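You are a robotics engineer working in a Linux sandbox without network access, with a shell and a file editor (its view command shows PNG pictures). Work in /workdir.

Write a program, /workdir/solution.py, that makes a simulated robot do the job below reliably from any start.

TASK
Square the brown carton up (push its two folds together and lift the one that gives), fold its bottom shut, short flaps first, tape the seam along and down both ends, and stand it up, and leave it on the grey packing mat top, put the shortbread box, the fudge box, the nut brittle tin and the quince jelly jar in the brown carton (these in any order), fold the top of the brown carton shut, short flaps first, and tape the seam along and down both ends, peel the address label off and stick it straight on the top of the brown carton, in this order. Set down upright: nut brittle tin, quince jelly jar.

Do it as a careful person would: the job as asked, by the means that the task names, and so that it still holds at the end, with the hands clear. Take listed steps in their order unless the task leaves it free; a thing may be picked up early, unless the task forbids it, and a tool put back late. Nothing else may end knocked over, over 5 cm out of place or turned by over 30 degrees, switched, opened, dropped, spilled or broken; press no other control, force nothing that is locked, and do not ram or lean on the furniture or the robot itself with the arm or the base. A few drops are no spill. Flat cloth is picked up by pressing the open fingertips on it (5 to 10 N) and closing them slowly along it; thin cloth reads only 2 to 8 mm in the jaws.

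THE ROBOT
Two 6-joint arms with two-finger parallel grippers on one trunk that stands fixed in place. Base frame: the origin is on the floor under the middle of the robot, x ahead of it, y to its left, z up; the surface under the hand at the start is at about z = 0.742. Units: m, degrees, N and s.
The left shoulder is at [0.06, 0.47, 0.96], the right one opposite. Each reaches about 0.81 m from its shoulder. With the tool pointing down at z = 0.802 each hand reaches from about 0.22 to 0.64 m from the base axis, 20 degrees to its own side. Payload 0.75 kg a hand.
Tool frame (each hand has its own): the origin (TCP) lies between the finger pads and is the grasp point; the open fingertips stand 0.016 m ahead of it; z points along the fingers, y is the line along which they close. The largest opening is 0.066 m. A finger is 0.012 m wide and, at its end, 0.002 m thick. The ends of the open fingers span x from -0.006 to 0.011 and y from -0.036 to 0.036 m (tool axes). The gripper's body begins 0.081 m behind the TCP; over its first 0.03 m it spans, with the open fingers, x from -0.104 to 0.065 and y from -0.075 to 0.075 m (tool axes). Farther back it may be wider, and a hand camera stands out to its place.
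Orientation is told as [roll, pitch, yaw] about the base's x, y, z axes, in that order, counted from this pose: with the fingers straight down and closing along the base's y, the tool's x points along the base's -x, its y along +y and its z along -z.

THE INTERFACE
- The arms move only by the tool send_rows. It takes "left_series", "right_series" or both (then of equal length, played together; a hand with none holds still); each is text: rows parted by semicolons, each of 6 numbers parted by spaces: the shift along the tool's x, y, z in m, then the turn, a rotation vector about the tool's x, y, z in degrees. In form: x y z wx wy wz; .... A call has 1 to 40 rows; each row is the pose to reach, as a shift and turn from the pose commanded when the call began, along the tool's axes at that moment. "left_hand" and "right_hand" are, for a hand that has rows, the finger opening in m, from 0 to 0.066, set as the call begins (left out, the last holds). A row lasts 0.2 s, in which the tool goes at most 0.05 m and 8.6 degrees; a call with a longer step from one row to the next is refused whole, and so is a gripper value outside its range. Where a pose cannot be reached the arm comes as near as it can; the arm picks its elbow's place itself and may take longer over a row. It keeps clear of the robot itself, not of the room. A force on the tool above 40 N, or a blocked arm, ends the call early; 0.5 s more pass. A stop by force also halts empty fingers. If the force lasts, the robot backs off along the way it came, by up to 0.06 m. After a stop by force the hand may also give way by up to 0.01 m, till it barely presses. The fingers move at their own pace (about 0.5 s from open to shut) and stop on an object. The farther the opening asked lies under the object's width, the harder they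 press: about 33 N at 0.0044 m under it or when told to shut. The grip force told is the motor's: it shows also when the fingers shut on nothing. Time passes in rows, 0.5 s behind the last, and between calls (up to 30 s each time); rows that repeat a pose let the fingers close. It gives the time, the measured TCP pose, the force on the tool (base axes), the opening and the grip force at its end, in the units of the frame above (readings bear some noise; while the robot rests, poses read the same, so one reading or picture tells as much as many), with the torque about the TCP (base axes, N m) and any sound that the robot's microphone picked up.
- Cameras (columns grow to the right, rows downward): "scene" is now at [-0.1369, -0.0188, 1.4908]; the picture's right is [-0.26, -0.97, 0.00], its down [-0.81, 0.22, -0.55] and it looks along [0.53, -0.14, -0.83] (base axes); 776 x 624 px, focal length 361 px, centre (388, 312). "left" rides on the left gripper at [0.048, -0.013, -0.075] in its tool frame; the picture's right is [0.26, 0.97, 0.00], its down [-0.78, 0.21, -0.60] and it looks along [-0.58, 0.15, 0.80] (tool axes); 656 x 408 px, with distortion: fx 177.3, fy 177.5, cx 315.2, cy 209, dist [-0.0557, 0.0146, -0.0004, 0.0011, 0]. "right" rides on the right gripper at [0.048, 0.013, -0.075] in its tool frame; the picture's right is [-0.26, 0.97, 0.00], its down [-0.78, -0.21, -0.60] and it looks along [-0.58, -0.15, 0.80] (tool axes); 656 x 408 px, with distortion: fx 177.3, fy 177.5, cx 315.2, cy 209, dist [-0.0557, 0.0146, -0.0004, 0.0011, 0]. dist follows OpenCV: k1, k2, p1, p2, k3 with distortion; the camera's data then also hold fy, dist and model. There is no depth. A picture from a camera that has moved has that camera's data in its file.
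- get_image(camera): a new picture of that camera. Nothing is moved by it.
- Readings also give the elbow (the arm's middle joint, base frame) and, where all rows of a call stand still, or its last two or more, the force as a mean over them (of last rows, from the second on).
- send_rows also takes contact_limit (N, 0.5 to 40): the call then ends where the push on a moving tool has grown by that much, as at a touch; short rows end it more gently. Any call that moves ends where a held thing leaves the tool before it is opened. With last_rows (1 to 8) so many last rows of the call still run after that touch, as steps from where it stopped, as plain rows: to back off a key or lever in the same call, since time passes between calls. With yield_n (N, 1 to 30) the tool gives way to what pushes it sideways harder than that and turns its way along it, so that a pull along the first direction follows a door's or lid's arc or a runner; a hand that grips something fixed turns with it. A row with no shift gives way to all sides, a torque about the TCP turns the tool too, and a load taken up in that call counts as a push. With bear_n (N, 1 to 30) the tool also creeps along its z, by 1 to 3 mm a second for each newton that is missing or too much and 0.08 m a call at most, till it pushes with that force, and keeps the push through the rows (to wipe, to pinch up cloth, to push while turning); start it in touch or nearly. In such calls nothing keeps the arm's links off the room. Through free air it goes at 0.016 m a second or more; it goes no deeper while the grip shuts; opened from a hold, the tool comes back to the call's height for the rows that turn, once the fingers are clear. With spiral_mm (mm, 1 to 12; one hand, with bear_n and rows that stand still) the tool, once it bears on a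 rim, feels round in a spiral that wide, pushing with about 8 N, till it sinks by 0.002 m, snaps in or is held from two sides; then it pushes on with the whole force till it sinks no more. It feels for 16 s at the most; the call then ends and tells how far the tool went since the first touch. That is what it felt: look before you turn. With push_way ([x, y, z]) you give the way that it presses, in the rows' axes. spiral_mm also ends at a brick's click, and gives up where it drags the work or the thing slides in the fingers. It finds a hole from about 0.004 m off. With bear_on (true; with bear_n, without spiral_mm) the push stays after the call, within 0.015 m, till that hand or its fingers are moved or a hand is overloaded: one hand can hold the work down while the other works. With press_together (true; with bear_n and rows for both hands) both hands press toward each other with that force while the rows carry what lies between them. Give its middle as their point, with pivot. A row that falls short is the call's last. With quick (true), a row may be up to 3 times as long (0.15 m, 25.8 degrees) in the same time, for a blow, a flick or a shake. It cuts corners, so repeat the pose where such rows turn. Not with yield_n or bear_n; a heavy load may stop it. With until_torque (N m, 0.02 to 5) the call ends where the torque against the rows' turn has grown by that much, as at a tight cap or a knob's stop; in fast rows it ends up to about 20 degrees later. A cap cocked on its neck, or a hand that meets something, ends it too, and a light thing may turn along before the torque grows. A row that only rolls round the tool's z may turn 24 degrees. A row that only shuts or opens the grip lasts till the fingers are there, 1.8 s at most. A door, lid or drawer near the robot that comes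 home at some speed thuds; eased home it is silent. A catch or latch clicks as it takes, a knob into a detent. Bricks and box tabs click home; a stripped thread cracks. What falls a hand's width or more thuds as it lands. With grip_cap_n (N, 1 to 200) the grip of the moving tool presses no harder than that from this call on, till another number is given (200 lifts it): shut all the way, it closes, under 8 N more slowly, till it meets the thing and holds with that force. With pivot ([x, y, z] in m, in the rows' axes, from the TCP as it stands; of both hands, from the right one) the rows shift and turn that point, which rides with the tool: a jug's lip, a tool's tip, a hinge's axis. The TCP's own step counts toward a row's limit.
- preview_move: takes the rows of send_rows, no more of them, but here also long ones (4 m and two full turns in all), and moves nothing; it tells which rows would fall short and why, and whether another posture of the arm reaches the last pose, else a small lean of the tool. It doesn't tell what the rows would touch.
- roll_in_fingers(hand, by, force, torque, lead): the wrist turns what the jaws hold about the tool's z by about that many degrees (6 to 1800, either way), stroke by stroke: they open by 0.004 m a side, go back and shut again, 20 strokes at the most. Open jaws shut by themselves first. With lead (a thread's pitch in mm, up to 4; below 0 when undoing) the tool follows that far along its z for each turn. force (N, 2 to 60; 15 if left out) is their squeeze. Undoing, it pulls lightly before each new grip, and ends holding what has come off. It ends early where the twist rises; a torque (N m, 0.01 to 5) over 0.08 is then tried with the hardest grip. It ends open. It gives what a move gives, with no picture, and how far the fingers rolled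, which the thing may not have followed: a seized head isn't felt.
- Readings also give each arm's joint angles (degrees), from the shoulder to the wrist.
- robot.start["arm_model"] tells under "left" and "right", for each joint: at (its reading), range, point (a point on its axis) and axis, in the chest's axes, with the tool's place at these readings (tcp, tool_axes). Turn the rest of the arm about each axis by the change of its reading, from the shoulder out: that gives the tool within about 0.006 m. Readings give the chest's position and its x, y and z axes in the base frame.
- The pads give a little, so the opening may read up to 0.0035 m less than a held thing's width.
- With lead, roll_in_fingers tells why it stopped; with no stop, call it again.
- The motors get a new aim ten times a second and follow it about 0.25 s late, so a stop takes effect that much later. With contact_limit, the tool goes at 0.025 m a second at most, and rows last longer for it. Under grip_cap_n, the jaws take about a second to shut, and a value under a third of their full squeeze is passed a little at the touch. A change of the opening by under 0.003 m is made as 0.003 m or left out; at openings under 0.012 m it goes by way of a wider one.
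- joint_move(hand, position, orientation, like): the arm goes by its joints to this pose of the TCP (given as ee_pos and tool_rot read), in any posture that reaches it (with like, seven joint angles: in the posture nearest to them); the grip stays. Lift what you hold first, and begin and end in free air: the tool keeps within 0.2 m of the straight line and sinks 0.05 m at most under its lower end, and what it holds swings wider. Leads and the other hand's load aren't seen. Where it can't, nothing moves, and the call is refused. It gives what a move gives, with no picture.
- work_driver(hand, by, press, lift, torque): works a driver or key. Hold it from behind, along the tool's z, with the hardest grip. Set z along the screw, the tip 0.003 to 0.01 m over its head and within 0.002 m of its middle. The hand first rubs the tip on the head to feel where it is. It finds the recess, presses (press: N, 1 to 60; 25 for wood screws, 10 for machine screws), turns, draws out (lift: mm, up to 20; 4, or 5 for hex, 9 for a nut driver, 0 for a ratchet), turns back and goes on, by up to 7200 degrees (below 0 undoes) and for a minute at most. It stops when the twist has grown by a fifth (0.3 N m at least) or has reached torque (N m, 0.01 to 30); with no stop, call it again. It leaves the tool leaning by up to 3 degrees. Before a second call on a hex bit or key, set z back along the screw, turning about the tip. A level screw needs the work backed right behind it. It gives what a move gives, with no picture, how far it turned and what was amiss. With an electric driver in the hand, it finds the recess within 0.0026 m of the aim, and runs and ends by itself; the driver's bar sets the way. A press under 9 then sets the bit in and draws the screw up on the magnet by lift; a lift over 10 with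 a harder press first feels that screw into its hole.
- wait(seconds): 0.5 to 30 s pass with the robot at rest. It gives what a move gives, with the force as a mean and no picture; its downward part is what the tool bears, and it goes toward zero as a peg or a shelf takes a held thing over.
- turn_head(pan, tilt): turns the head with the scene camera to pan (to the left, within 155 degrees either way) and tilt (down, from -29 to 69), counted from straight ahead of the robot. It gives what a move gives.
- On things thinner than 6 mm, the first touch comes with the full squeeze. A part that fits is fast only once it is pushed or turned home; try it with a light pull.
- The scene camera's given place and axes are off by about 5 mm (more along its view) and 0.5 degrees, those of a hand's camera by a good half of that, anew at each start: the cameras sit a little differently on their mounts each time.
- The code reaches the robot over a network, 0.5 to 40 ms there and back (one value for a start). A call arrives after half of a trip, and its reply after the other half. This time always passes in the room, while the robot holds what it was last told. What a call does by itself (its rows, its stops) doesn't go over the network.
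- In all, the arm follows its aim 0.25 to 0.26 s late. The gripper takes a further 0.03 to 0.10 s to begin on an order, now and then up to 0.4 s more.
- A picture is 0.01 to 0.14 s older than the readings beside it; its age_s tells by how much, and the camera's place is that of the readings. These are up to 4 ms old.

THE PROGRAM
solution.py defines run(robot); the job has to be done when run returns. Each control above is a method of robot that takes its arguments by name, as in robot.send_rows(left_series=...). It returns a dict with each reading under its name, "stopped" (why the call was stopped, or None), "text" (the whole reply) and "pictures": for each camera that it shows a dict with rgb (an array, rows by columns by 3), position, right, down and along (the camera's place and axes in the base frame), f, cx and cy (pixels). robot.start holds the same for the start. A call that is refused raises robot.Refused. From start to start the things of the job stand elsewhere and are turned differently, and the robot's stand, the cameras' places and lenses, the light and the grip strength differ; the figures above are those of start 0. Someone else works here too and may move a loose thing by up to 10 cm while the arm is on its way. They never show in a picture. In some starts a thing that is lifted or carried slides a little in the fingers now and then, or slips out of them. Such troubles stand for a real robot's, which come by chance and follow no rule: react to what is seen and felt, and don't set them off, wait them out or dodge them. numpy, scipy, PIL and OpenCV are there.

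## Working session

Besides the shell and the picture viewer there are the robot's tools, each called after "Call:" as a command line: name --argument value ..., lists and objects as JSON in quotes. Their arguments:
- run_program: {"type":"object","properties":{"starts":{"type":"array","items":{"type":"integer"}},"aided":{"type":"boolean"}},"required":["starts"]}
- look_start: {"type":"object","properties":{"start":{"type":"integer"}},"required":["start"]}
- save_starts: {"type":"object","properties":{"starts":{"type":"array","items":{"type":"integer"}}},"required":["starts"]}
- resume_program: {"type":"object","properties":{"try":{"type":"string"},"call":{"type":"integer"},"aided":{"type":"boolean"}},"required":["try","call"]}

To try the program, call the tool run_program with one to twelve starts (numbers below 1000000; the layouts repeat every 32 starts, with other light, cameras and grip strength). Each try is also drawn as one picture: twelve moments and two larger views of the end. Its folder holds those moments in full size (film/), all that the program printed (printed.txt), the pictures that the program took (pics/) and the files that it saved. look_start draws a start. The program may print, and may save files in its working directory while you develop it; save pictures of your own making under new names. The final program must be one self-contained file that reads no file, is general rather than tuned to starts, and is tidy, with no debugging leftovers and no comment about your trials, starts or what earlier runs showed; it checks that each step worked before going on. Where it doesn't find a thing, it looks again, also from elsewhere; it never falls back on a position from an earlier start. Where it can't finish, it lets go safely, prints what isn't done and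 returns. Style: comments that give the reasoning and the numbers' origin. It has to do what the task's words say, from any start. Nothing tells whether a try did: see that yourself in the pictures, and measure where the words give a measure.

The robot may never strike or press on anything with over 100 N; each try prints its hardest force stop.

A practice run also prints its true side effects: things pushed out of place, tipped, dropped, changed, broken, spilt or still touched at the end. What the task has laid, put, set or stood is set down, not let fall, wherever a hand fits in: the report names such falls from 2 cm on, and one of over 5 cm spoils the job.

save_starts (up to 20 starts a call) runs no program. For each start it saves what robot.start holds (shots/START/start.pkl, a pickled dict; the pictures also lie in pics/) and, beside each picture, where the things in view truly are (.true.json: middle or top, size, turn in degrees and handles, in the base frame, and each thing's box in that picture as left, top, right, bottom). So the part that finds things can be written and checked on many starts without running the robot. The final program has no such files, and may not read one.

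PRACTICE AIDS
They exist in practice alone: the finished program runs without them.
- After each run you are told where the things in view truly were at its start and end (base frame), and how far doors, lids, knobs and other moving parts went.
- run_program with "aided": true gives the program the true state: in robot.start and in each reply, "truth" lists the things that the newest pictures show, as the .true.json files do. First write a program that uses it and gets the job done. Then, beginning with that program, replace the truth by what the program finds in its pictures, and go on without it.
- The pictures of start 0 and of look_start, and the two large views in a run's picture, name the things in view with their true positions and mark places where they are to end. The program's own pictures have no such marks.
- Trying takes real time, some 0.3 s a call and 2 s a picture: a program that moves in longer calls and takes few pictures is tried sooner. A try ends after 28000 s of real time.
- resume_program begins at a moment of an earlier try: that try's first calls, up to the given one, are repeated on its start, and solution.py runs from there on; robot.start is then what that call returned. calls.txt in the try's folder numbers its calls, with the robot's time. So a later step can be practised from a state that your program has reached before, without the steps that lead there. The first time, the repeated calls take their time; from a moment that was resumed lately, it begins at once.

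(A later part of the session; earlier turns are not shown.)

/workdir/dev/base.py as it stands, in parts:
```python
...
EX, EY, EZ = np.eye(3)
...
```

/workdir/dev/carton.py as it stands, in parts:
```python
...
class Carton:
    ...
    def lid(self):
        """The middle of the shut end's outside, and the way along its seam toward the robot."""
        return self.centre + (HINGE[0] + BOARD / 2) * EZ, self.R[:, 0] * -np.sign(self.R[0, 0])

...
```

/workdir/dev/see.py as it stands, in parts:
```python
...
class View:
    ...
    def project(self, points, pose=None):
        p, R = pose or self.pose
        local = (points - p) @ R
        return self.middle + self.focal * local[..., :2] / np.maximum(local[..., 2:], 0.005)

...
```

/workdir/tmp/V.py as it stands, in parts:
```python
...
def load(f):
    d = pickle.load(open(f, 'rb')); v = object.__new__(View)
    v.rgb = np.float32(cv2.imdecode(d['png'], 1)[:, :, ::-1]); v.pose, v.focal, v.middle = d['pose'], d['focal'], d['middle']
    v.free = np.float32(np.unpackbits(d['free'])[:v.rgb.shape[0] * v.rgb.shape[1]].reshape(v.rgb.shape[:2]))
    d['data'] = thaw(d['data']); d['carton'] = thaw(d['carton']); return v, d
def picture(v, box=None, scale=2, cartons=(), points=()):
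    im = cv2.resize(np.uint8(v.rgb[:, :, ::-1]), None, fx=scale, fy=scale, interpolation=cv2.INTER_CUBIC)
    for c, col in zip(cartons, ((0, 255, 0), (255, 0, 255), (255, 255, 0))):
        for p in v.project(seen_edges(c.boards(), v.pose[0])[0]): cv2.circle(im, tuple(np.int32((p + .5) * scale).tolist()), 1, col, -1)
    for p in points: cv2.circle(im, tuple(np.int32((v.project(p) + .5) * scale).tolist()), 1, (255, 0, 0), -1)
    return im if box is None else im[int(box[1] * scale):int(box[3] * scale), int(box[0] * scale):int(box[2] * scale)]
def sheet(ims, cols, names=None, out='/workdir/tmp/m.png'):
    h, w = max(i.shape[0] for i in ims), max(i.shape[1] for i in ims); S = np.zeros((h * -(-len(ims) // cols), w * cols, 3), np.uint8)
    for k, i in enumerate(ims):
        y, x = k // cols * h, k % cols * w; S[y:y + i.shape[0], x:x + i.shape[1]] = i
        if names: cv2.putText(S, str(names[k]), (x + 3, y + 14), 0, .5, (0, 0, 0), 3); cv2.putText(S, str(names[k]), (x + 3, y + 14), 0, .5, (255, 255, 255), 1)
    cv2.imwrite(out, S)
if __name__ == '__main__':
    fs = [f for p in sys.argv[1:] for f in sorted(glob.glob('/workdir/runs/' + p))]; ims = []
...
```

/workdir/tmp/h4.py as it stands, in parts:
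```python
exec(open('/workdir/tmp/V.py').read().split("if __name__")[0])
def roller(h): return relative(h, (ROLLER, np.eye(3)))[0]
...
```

```bash
cd /workdir; ./lg 24 '#611 st' 56 150 | grep -v 'thing \|room'; ./lg 10 '#228 st' 33 150
```

```text
== runs/077_start24
#611 st [-166 50 105 0 0] [-166 -6 50 105 2] [-165 -6 50 105 2] m.94 F[-5 -1 -2] 
#614 st [-138 -50 118 0 0] [-139 -2 -49 118 1] [-137 -2 -49 118 1] m.96 F[-5 -1 -0] 
#616 st [-126 -50 118 4 1] [-130 -3 -54 116 1] [-129 -4 -53 116 1] m.96 F[11 -0 -10] rip
#618 st [-126 -50 118 8 2] [-129 0 -57 111 1] [-127 -0 -57 111 0] m.90 F[11 -1 -9] snap, rip, snap, rip
#620 st [-126 -35 118 8 2] [-129 3 -45 109 2] [-127 3 -45 110 1] m.89 F[10 -2 -10] snap, rip
#622 st [-126 -20 118 8 2] [-130 8 -31 109 1] [-128 7 -31 109 2] m.87 F[11 -1 -11] 
#624 st [-126 -5 118 8 2] [-132 4 -19 107 2] [-129 4 -20 108 2] m.84 F[9 -0 -9] rip
#626 st [-130 4 116 0 0] [-132 13 -1 115 -2] [-131 14 -1 115 -2] m.88 F[-7 -1 -1] 
#628 st [-120 19 105 0 0] [-124 1 15 104 0] [-121 -2 13 104 1] m.67 F[8 2 -8] 
#630 st [-106 19 62 0 0] [-102 -8 13 64 2] [-103 -5 13 63 1] m.94 F[6 2 -8] 
#632 st [-106 13 62 1 -6] [-101 -5 12 63 1] [-103 -2 12 62 0] m.96 F[-2 -1 4] rip
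#634 st [-106 13 62 1 -10] [-102 -3 13 61 1] [-102 -4 12 61 1] m.94 F[1 1 5] 
#636 st [-81 13 62 1 -10] [-79 -6 12 61 2] [-80 -5 13 61 1] m.94 F[5 2 -0] rip
#638 st [-55 13 62 1 -10] [-51 -5 13 62 2] [-52 -5 12 61 1] m.95 F[6 1 0] rip
#640 st [-30 13 62 1 -10] [-28 -5 13 62 1] [-27 -4 12 61 1] m.93 F[6 2 -1] rip
#644 st [0 13 57 1 -10] [6 -7 12 57 2] [4 -5 13 56 1] m.93 F[4 2 0] rip, rip
#646 st [30 13 52 1 -10] [30 -4 12 50 1] [28 -4 13 49 1] m.92 F[1 1 5] rip
#648 st [60 13 47 1 -10] [57 -6 12 43 1] [54 -3 13 42 0] m.92 F[1 -0 6] rip, rip
#650 st [85 13 43 1 -10] [83 -5 12 39 1] [80 -3 13 38 0] m.92 F[-1 -4 4] rip
#652 st [108 13 40 1 -10] [105 -6 12 36 1] [103 -4 13 35 -0] m.92 F[1 -5 4] rip
#654 pressed c[460 -115 794] yaw146 zt0 sk91 f[90 90 90 90 90 90 90 90] | l e[0 2 2] F[2 -2 16] w0 r e[4 -1 -0] F[1 -3 4] w23
#656 st [114 17 36 0 0] [118 1 10 38 -0] [116 2 12 37 -1] m.94 F[1 0 -8] 
#658 st [135 17 36 0 0] [141 -2 12 38 1] [140 -3 12 38 1] m.93 F[0 0 -10] 
#660 st [133 -6 36 0 0] [137 -7 -10 38 2] [136 -4 -9 37 1] m.93 F[-0 1 -1] 
#662 st [127 -6 36 -4 0] [126 -4 -12 39 1] [126 -4 -12 39 1] m.93 F[-0 7 -10] 
#664 st [127 -8 36 -8 0] [125 -2 -23 45 1] [126 -1 -23 45 1] m.93 F[-1 6 -9] 
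#666 st [127 -20 36 -8 -2] [126 -11 -40 46 3] [124 -10 -40 45 3] m.93 F[-2 -0 -2] 
#668 st [127 -35 36 -8 -2] [126 -11 -56 46 3] [125 -11 -55 45 3] m.92 F[-5 -2 0] 
#670 st [127 -50 36 -8 -2] [125 -10 -69 45 3] [125 -10 -69 45 3] m.92 F[-3 -2 -0] 
#672 torn c[460 -115 794] yaw146 zt0 sk91 f[90 90 90 90 90 90 90 90] | l e[1 2 2] F[0 -0 18] w0 r e[1 0 1] F[1 5 -5] w23
#678 gun down c[460 -115 794] yaw146 zt0 sk91 f[90 90 90 90 90 90 90 90] | l e[2 1 6] F[4 -3 -3] w0 r e[1 -1 1] F[0 0 9] w22
#683 SEE c[458 -115 794] yaw146 zt0 sk94 f[60 90 25 90 93 90 90 90] shown .30 err[-0 -0 1 -0 3] f[-30 0 -66 0]
--- sub 10 call 684 t 1039 real 2518
heard snap
STUCK 689 shut and tape the top the tape does not hold the flaps
#691 SEE c[458 -115 794] yaw146 zt0 sk94 f[60 90 25 90 93 90 90 90] shown .30 err[-0 -0 1 -0 2] f[-30 0 -66 0]
#695 recheck tape gun [556 -601 5] score .27 err[-2 3 1]
#698 grip c[459 -115 793] yaw146 zt1 sk91 f[90 90 90 90 90 90 90 90] | r e[-0 -1 -1] F[2 -1 5] w22
#705 SEE c[459 -116 794] yaw146 zt0 sk92 f[60 85 25 90 93 90 90 90] shown .30 err[0 -1 0 -0 1] f[-30 -5 -66 0]
#707 left c[460 -115 794] yaw146 zt0 sk91 f[90 90 90 90 90 90 90 90] | l e[-0 0 -3] F[-3 4 2] w0 r e[0 -1 -2] F[0 0 1] w45
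#708 left c[460 -115 794] yaw146 zt0 sk91 f[90 90 90 90 90 90 90 90] | l e[0 -1 -1] F[-2 3 4] w0 r e[0 -1 -2] F[1 1 1] w45
#711 right c[460 -115 794] yaw146 zt0 sk91 f[90 90 90 90 90 90 90 90] | l e[1 -1 -1] F[-3 5 5] w0 r e[2 -1 -0] F[-3 -2 6] w0
#719 holding c[460 -115 793] yaw146 zt0 sk91 f[90 90 90 90 90 90 90 90] | l e[-1 1 2] F[-2 3 16] w66 r e[3 0 -0] F[-1 -1 4] w0
#722 SEE c[459 -116 794] yaw146 zt0 sk91 f[95 91 95 90 93 90 90 90] shown .30 err[0 -1 0 0 -0] f[5 1 4 0]
#725 recheck tape gun [543 -601 5] score .21 err[-0 -0 0]
#728 grip c[460 -115 794] yaw146 zt0 sk91 f[90 90 90 90 90 90 90 90] | l e[-1 1 2] F[-2 1 13] w66 r e[0 0 -1] F[1 -1 5] w22
#741 st [-166 50 105 0 0] [-166 -11 52 105 3] [-163 -11 52 106 3] m.92 F[8 2 -5] 
#744 st [-138 -50 118 0 0] [-139 -3 -50 118 1] [-137 1 -48 118 1] m.94 F[-7 -1 -0] 
== runs/077_start10
#228 st [-166 50 105 0 0] [-164 -7 52 106 2] [-164 -10 50 106 2] m.97 F[10 1 -4] 
#231 st [-138 -50 118 0 0] [-139 -7 -50 118 2] [-139 -5 -51 118 1] m.94 F[-8 -1 -2] 
#233 st [-126 -50 118 4 1] [-128 -1 -54 117 0] [-126 -3 -54 117 0] m.94 F[12 -0 -9] 
#235 st [-126 -50 118 8 2] [-129 5 -54 111 -0] [-128 4 -55 111 -0] m.92 F[12 -1 -8] 
#237 st [-126 -35 118 8 2] [-129 1 -40 111 2] [-127 1 -41 111 2] m.89 F[12 -0 -9] rip
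#239 st [-126 -20 118 8 2] [-128 2 -24 111 2] [-128 2 -27 111 2] m.89 F[5 -2 -9] 
#241 st [-126 -5 118 8 2] [-128 2 -10 111 2] [-128 1 -12 111 2] m.89 F[6 -2 -9] 
#243 st [-130 4 116 0 0] [-140 6 -2 113 0] [-139 5 -4 113 0] m.91 F[-7 -1 -4] 
#245 st [-120 19 105 0 0] [-122 1 15 105 0] [-122 2 12 104 0] m.90 F[10 2 -6] 
#247 st [-106 19 62 0 0] [-104 -3 14 63 1] [-106 -1 14 63 -0] m.91 F[6 2 -5] 
#249 st [-106 13 62 1 -6] [-104 -2 14 62 0] [-106 -4 13 61 0] m.92 F[6 1 -1] rip
#251 st [-106 13 62 1 -10] [-101 -8 14 61 2] [-104 -5 14 60 1] m.91 F[6 2 2] 
#253 st [-81 13 62 1 -10] [-77 -10 14 61 2] [-79 -7 14 60 1] m.92 F[6 1 2] rip
#255 st [-55 13 62 1 -10] [-52 -7 14 61 2] [-53 -5 14 61 1] m.93 F[7 1 1] rip
#257 st [-30 13 62 1 -10] [-28 -6 14 61 2] [-29 -5 14 61 1] m.93 F[6 2 1] rip
#261 st [0 13 57 1 -10] [3 -4 15 55 1] [1 -4 13 55 0] m.96 F[4 2 3] rip
#263 st [30 13 52 1 -10] [34 -6 15 51 1] [34 -7 13 51 1] m.95 F[4 2 2] rip, rip
#265 st [60 13 47 1 -10] [62 -9 15 45 2] [62 -8 13 45 1] m.94 F[3 3 3] rip
#267 st [85 13 43 1 -10] [86 -7 14 40 1] [84 -7 14 39 1] m.93 F[1 -0 4] rip
#269 st [108 13 40 1 -10] [108 -7 14 37 1] [106 -7 14 36 1] m.92 F[2 1 6] rip
#271 pressed c[454 -166 868] yaw-28 zt0 sk87 f[91 100 91 100 1 -1 1 0] | l e[4 3 5] F[-5 3 16] w0 r e[1 -1 2] F[1 1 5] w22
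#273 st [114 17 36 0 0] [117 0 17 37 0] [115 -0 17 36 -0] m.94 F[1 2 -10] 
#275 st [135 17 36 0 0] [138 -1 17 37 1] [139 -2 15 37 1] m.94 F[1 0 -10] 
#277 st [133 -6 36 0 0] [138 -4 -5 37 1] [138 -6 -7 37 1] m.94 F[1 -0 -1] 
#279 st [127 -6 36 -4 0] [127 -7 -7 38 2] [128 -8 -10 38 1] m.93 F[-1 2 -10] 
#281 st [127 -8 36 -8 0] [127 -10 -17 43 2] [126 -8 -18 43 1] m.95 F[-3 2 -8] 
#283 st [127 -20 36 -8 -2] [127 -13 -31 44 3] [127 -10 -33 43 2] m.95 F[-2 2 -0] 
#285 st [127 -35 36 -8 -2] [127 -12 -47 44 3] [128 -11 -49 44 2] m.95 F[-2 2 -1] 
#287 st [127 -50 36 -8 -2] [127 -11 -62 45 3] [126 -10 -63 44 2] m.95 F[-1 2 -1] 
#289 torn c[454 -166 868] yaw-28 zt0 sk87 f[91 100 91 100 1 -1 1 0] | l e[4 3 5] F[-2 2 15] w0 r e[-1 1 4] F[2 5 -4] w23
#295 gun down c[454 -166 868] yaw-28 zt0 sk87 f[91 100 91 100 1 -1 1 0] | l e[3 0 6] F[3 -2 -1] w0 r e[0 -0 0] F[0 -0 7] w22
#300 SEE c[454 -167 867] yaw-28 zt0 sk88 f[89 89 93 91 0 0 0 0] shown .23 err[2 -2 -1 0 0] f[-2 -11 3 -10]
--- sub 5 call 301 t 450 real 1149
```

```bash
cd /workdir; cat > tmp/a5.py <<'E'
exec(open('/workdir/tmp/V.py').read().split("if __name__")[0])
fs = sorted(glob.glob('runs/077_*/views/*taped_scene.pkl')); ims = []
for f in fs:
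    v, d = load(f); c = v.project(d['carton'].centre + 0.03 * EZ); ims.append(picture(v, (int(c[0] - 55), int(c[1] - 62), int(c[0] + 55), int(c[1] + 58)), 3))
sheet(ims[:16], 4, [f[9:].replace('views/', '')[:-16] for f in fs])
E
python3 tmp/a5.py
```

```text
(no output)
```

View /workdir/tmp/m.png

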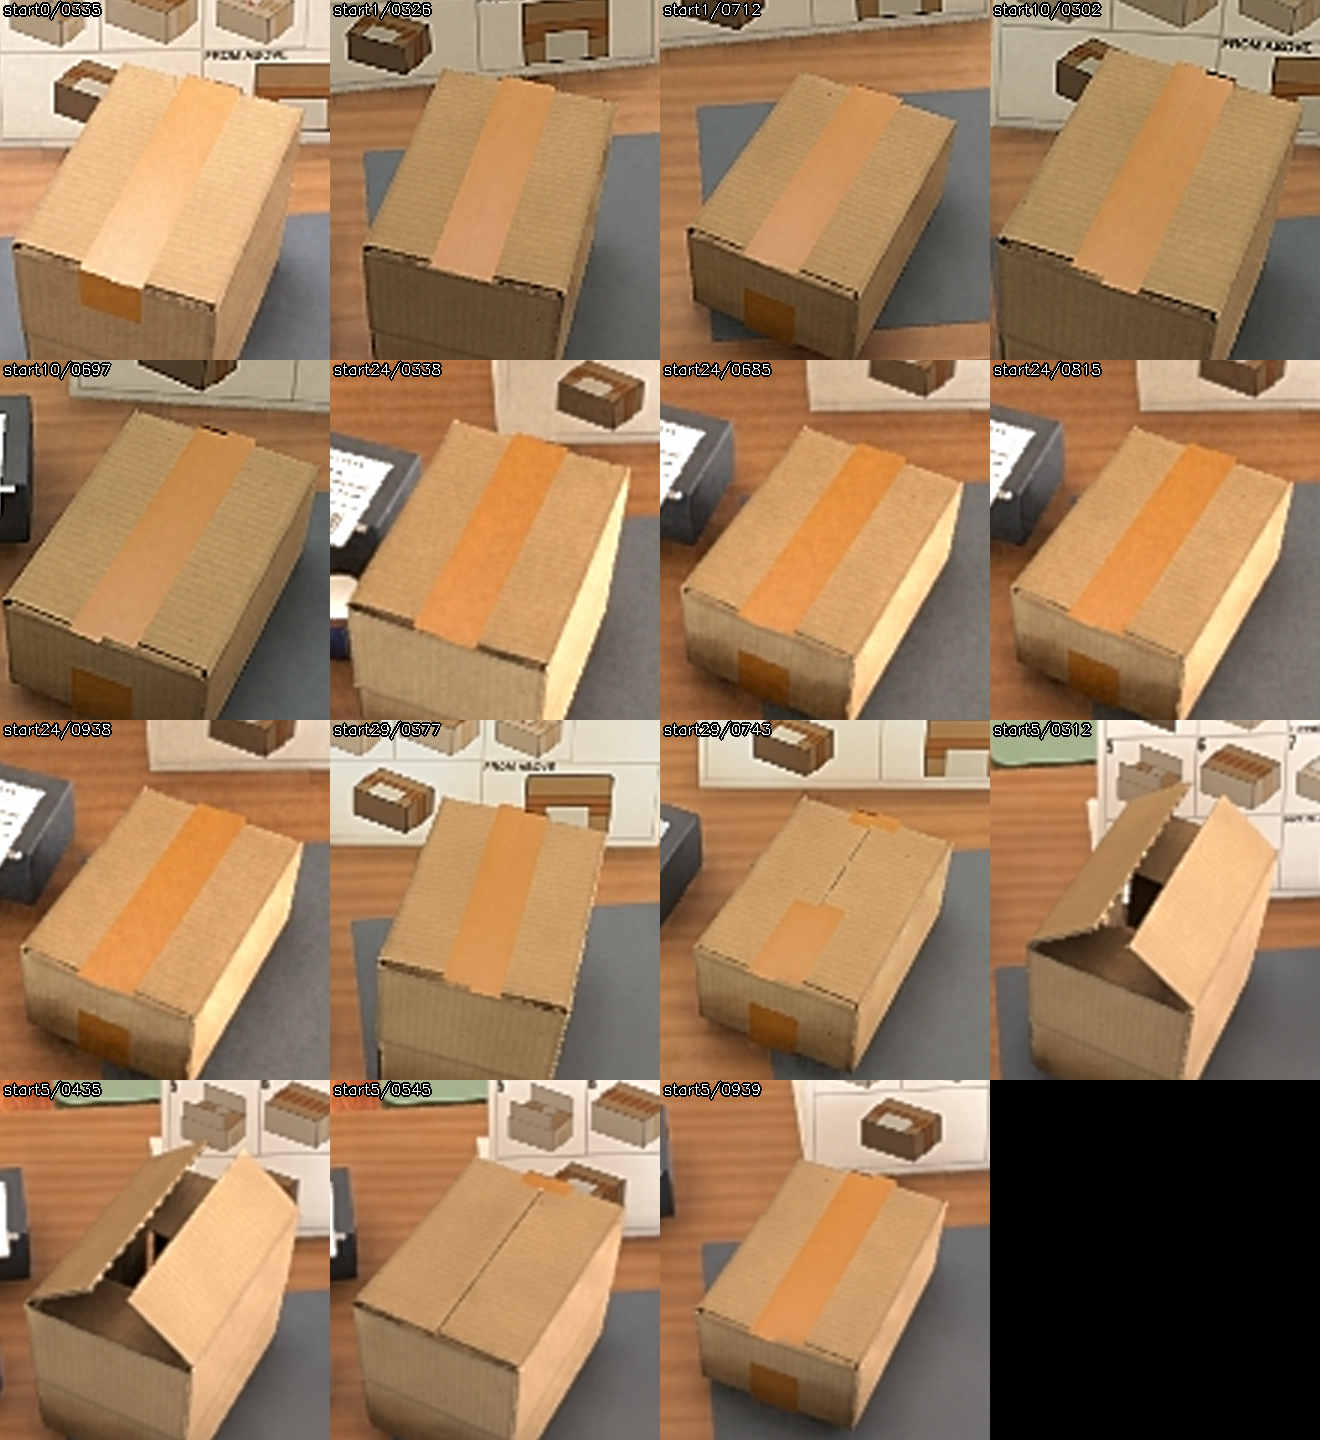

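```bash
cd /workdir; ./lg 0 'st \[85 13' 14 150; ./lg 5 '#476 st' 27 130
```

```text
== runs/077_start0
#300 st [85 13 43 1 -10] [79 -9 14 38 2] [76 -11 13 37 1] m.92 F[2 0 6] rip
#302 st [108 13 40 1 -10] [101 -5 16 35 1] [99 -10 13 34 1] m.91 F[1 -4 3] rip
#304 pressed c[451 -103 868] yaw-27 zt0 sk89 f[91 104 91 99 -1 0 1 0] | l e[-0 1 4] F[-0 -0 18] w0 r e[6 -0 -1] F[-0 -3 3] w23
#306 st [114 17 36 0 0] [117 1 13 38 -0] [116 -5 11 37 1] m.93 F[0 0 -9] 
#308 st [135 17 36 0 0] [142 -1 13 38 1] [140 -8 11 38 2] m.93 F[1 -1 -7] 
#310 st [133 -6 36 0 0] [138 -1 -8 38 1] [137 -8 -11 37 2] m.93 F[-0 1 -2] 
#312 st [127 -6 36 -4 0] [128 -3 -13 38 2] [127 -10 -15 38 3] m.93 F[-2 7 -8] rip
#314 st [127 -8 36 -8 0] [127 -3 -16 42 1] [126 -10 -19 42 2] m.93 F[-3 6 -7] 
#316 st [127 -20 36 -8 -2] [127 -7 -35 44 2] [127 -13 -39 44 3] m.91 F[-3 2 -1] rip
#318 st [127 -35 36 -8 -2] [128 -9 -51 44 2] [126 -15 -53 44 3] m.92 F[-3 2 -0] 
#320 st [127 -50 36 -8 -2] [127 -9 -64 44 2] [125 -15 -65 43 3] m.92 F[-3 2 -1] 
#322 torn c[451 -103 868] yaw-27 zt0 sk89 f[91 104 91 99 -1 0 1 0] | l e[-0 1 4] F[0 0 18] w0 r e[-0 3 3] F[1 5 -3] w23
#328 gun down c[451 -103 868] yaw-27 zt0 sk89 f[91 104 91 99 -1 0 1 0] | l e[2 1 6] F[3 -2 -1] w0 r e[1 -1 1] F[3 -0 9] w22
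#333 SEE c[453 -107 867] yaw-28 zt0 sk90 f[94 90 91 90 0 0 0 0] shown .23 err[4 -3 -1 -0 0] f[3 -14 0 -9]
== runs/077_start5
#476 st [-126 -50 118 4 1] [-128 -1 -55 117 1] [-125 -13 -55 117 6] m.93 F[12 -1 -9] 
#478 st [-126 -50 118 8 2] [-126 1 -53 112 1] [-124 -11 -54 113 6] m.90 F[12 -2 -8] 
#480 st [-126 -35 118 8 2] [-126 5 -41 112 1] [-124 -8 -42 112 6] m.89 F[11 -2 -8] rip
#482 st [-126 -20 118 8 2] [-124 3 -24 112 2] [-122 -8 -26 112 7] m.89 F[5 -3 -8] rip
#484 st [-126 -5 118 8 2] [-123 3 -8 112 2] [-121 -6 -10 113 7] m.87 F[4 -1 -9] 
#486 st [-130 4 116 0 0] [-136 10 1 115 -1] [-133 -1 -0 115 5] m.87 F[-8 -2 -2] 
#488 st [-120 19 105 0 0] [-124 -1 14 104 1] [-122 -12 12 104 7] m.91 F[8 1 -6] 
#490 st [-106 19 62 0 0] [-105 -4 15 63 1] [-106 -15 14 63 6] m.93 F[7 3 -5] 
#492 st [-106 13 62 1 -6] [-108 0 14 61 0] [-110 -12 13 61 5] m.91 F[2 -0 3] rip
#494 st [-106 13 62 1 -10] [-115 -7 9 59 2] [-116 -18 8 59 6] m.92 F[6 2 -2] 
#496 st [-81 13 62 1 -10] [-113 -11 9 56 2] [-116 -21 9 55 6] m.90 F[10 -0 -3] 
#498 st [-55 13 62 1 -10] [-68 -7 14 57 2] [-69 -19 14 57 7] m.90 F[6 3 -1] 
#500 st [-30 13 62 1 -10] [-43 -5 14 57 1] [-44 -20 14 57 7] m.91 F[6 2 -1] 
#504 st [0 13 57 1 -10] [-8 -6 14 53 1] [-10 -19 14 52 6] m.91 F[4 2 0] 
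#506 st [30 13 52 1 -10] [28 -6 14 49 1] [26 -20 15 48 6] m.90 F[1 1 1] snap
#508 st [60 13 47 1 -10] [52 -8 13 42 2] [49 -20 14 41 6] m.89 F[1 -1 6] 
#510 st [85 13 43 1 -10] [80 -4 12 38 1] [76 -17 14 37 4] m.90 F[0 -3 3] 
#512 st [108 13 40 1 -10] [105 -3 12 36 1] [100 -16 14 35 4] m.91 F[-1 -5 2] 
#514 pressed c[454 -102 868] yaw-34 zt0 sk91 f[91 104 91 104 1 0 0 1] | l e[4 5 2] F[-1 1 18] w0 r e[5 -1 0] F[-1 -4 1] w23
#516 st [114 17 36 0 0] [114 -0 13 38 0] [112 -15 14 37 4] m.92 F[-0 -1 -8] 
#518 st [135 17 36 0 0] [140 -1 13 38 1] [136 -16 15 37 5] m.91 F[-2 -6 -4] 
#520 st [133 -6 36 0 0] [136 -5 -9 38 2] [133 -18 -7 37 5] m.91 F[-0 0 -1] 
#522 st [127 -6 36 -4 0] [130 -3 -13 39 1] [127 -17 -11 39 5] m.92 F[-0 9 -7] 
#524 st [127 -8 36 -8 0] [129 -1 -24 45 1] [127 -14 -24 44 5] m.93 F[-1 7 -8] 
#526 st [127 -20 36 -8 -2] [129 -4 -39 46 2] [127 -20 -38 45 7] m.93 F[-2 2 -0] 
#528 st [127 -35 36 -8 -2] [128 -8 -52 45 2] [127 -24 -52 45 7] m.92 F[-2 2 -1] 
#530 st [127 -50 36 -8 -2] [128 -7 -66 45 2] [128 -25 -65 45 8] m.91 F[-3 2 0] 
```

```bash
cd /workdir; cat > tmp/a5.py <<'E'
exec(open('/workdir/tmp/V.py').read().split("if __name__")[0])
fs = sorted(glob.glob('runs/077_*/views/*far_*.pkl')); ims = []
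for f in fs:
    v, d = load(f); top, t = d['carton'].lid(); c = v.project(top - 0.114 * t - 0.03 * EZ); im = cv2.copyMakeBorder(picture(v, None, 1.5), 200, 200, 200, 200, 0); c = np.int32(c * 1.5) + 200; ims.append(im[c[1] - 120:c[1] + 120, c[0] - 150:c[0] + 150])
sheet(ims[:16], 4, [f[9:].replace('views/', '')[:-4] for f in fs])
E
python3 tmp/a5.py
```

```text
(no output)
```

View /workdir/tmp/m.png

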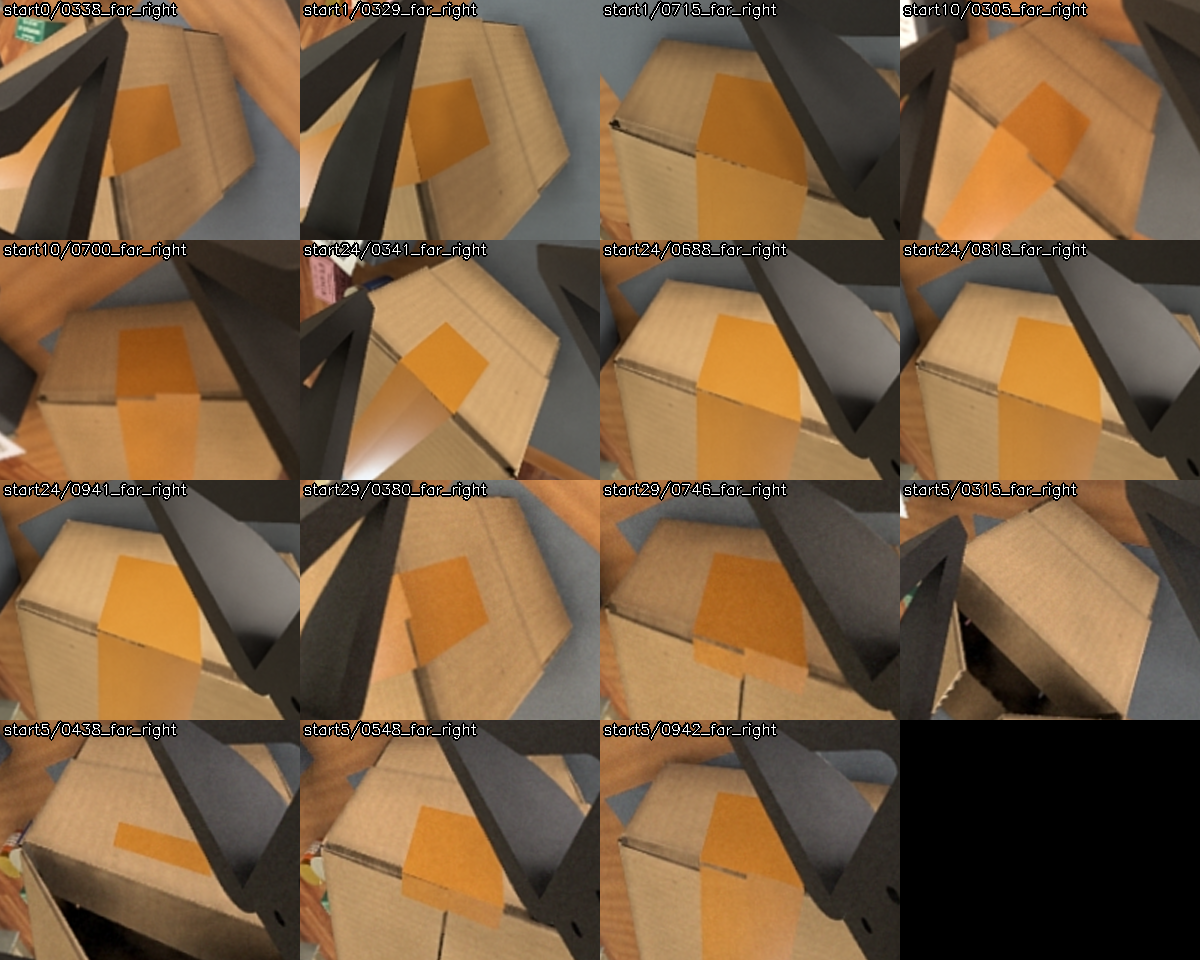

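```bash
cd /workdir; ls runs | grep '^06[2-6]\|^039'; grep -v '^choose' runs/064_start4/log.txt | tail -32 | sed -E 's/([^0-9])0\./\1./g; s/\[ +/[/g; s/ +\]/]/g; s/ +/ /g' | cut -c1-200; grep -n -A16 '^def tape_stations' runs/064_start4/solution.py | cut -c1-200
```

```text
039_start4
062_start4
063_start4
064_start4
065_start4
066_start4
#48 want -.030 .013 F(2, -10) got s-.020 y-.009 z.013 rake 63 lean 3 skew -2 [5. -2. 6.] [5. 3. -1.] [.444 -.107 .793]
rips 3
TEXT 51 heard: rip
#53 want .000 .013 F(2, -10) got s.006 y-.007 z.014 rake 57 lean 2 skew 0 [5. -4. 6.] [5. 3. -1.] [.444 -.107 .794]
TEXT 54 heard: rip, rip
#56 want .030 .013 F(2, -10) got s.040 y-.006 z.013 rake 53 lean 2 skew -1 [6. -4. 7.] [6. 3. -2.] [.444 -.107 .794]
TEXT 57 heard: rip
#59 want .060 .013 F(2, -10) got s.068 y-.010 z.013 rake 48 lean 2 skew 1 [6. -3. 5.] [1. 1. 4.] [.444 -.107 .794]
TEXT 60 heard: rip
#62 want .085 .013 F(2, -10) got s.087 y-.006 z.014 rake 43 lean 2 skew -1 [6. -7. 7.] [1. -. 5.] [.444 -.107 .794]
TEXT 63 heard: rip
#65 want .108 .013 F(2, -10) got s.132 y-.013 z-.008 rake 47 lean 4 skew -0 [6. -2. 6.] [-. -2. -2.] [.444 -.107 .794]
rips 6
#67 pressed c[.444 -.107 .794] yaw153 zt180 sk89 f90,90,90,90,90,90,90,90 | l e[1 1 3] F[-1 0 18] w0 r e[-4 0 -5] F[-1 -2 -2] w22
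#70 want .114 .017 F(0, 0) got s.107 y-.004 z.027 rake 38 lean 2 skew -1 [6. -2. 7.] [-1. . -11.] [.444 -.107 .794]
#73 want .135 .017 F(0, 0) got s.141 y-.005 z.019 rake 38 lean 1 skew 0 [6. -2. 6.] [-1. -5. -1.] [.444 -.107 .794]
#76 want .133 -.006 F(0, 0) got s.140 y-.005 z-.004 rake 38 lean 1 skew -0 [5. 1. 7.] [-1. 1. -2.] [.444 -.107 .794]
#79 want .127 -.006 F(-4, 0) got s.125 y-.007 z-.005 rake 39 lean 2 skew 0 [5. 3. 7.] [. 6. -10.] [.444 -.107 .794]
#82 want .127 -.008 F(-8, 0) got s.125 y-.008 z-.013 rake 42 lean 1 skew 3 [4. 15. 8.] [-4. -2. -2.] [.444 -.107 .794]
#85 want .127 -.020 F(-8, -2) got s.125 y-.011 z-.031 rake 42 lean 2 skew 3 [2. 23. 10.] [-4. -2. -2.] [.444 -.107 .794]
TEXT 86 heard: rip
#88 want .127 -.035 F(-8, -2) got s.125 y-.011 z-.044 rake 42 lean 2 skew 3 [1. 29. 11.] [-4. -1. -1.] [.444 -.107 .794]
TEXT 89 heard: snap, rip
#91 want .127 -.050 F(-8, -2) got s.125 y-.011 z-.059 rake 42 lean 2 skew 3 [. 35. 12.] [-5. -2. -1.] [.444 -.107 .794]
rips 1
TEXT 92 heard: snap
#98 hanging c[.444 -.107 .794] yaw153 zt180 sk89 f90,90,90,90,90,90,90,90 | l e[1 3 2] F[5 -3 -2] w0 r e[-1 0 -6] F[1 0 -1] w22
#99 down c[.444 -.107 .794] yaw153 zt180 sk89 f90,90,90,90,90,90,90,90 | l e[1 3 3] F[4 -2 -3] w0 r e[1 -1 2] F[0 0 9] w22
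#101 laid c[.444 -.107 .794] yaw153 zt180 sk89 f90,90,90,90,90,90,90,90 | l e[1 2 4] F[3 -2 -2] w0 r e[0 -1 1] F[0 0 -4] w45
#105 M c[.444 -.107 .794] yaw153 zt180 sk89 f90,90,90,90,90,90,90,90 | l e[1 -2 -5] F[4 -2 2] w0 r e[2 0 -3] F[5 0 2] w45
r look_at_it room 12 (0, 45, .19, 45, 30, -120) [19 53 45 -153 -68 -6] 
MARK M call 749
1176:def tape_stations(last_rake):
1177-    """The roller's way up the far wall, along the seam toward the robot and down the near wall.
1178-
1179-    Each station is (along the seam, above the lid, rake, push along the seam, push upward). The tape
1180-    takes from about 6 N on. The rakes keep the roll, the blade and the hand off the carton.
1181-    """
1182-    edge, r = LONG / 2 + BOARD, ROLLER_RADIUS
1183-    wall = edge + r
1184-    return ([(-wall - 0.04, 0.05, 105, 0, 0), (-wall - 0.012, -0.05, 118, 0, 0)],
1185-            [(-wall, -0.05, 118, 4, 1)] + [(-wall, z, 118, 8, 2) for z in (-0.05, -0.035, -0.02, -0.005)]
1186-            + [(-wall - 0.004, 0.004, 116, 0, 0), (-edge - 0.006, r + 0.006, 105, 0, 0), (-edge + 0.008, r + 0.006, 62, 0, 0)],
1187-            [(-edge + 0.008, r, 62, 0.5, -6)] + [(s, r, 62, 2, -10) for s in np.linspace(-edge + 0.008, -0.03, 4)],
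1188-            [(s, r, np.interp(s, (-0.03, 0.1), (62, 40)), 2, -10) for s in (0, 0.03, 0.06, 0.085, edge - 0.006)],
1189-            [(edge, r + 0.004, last_rake, 0, 0), (wall + 0.008, r + 0.004, last_rake, 0, 0), (wall + 0.006, -0.006, last_rake, 0, 0),
1190-             (wall, -0.006, last_rake, -4, 0), (wall, -0.008, last_rake, -8, 0)] + [(wall, z, last_rake, -8, -2) for z in (-0.02, -0.035, -0.05)],
1191-            [(wall + 0.01, -0.05, last_rake + 6, 0, 0), (edge + 0.05, 0, 45, 0, 0), (edge + 0.06, 0.07, 45, 0, 0)])
1192-
```

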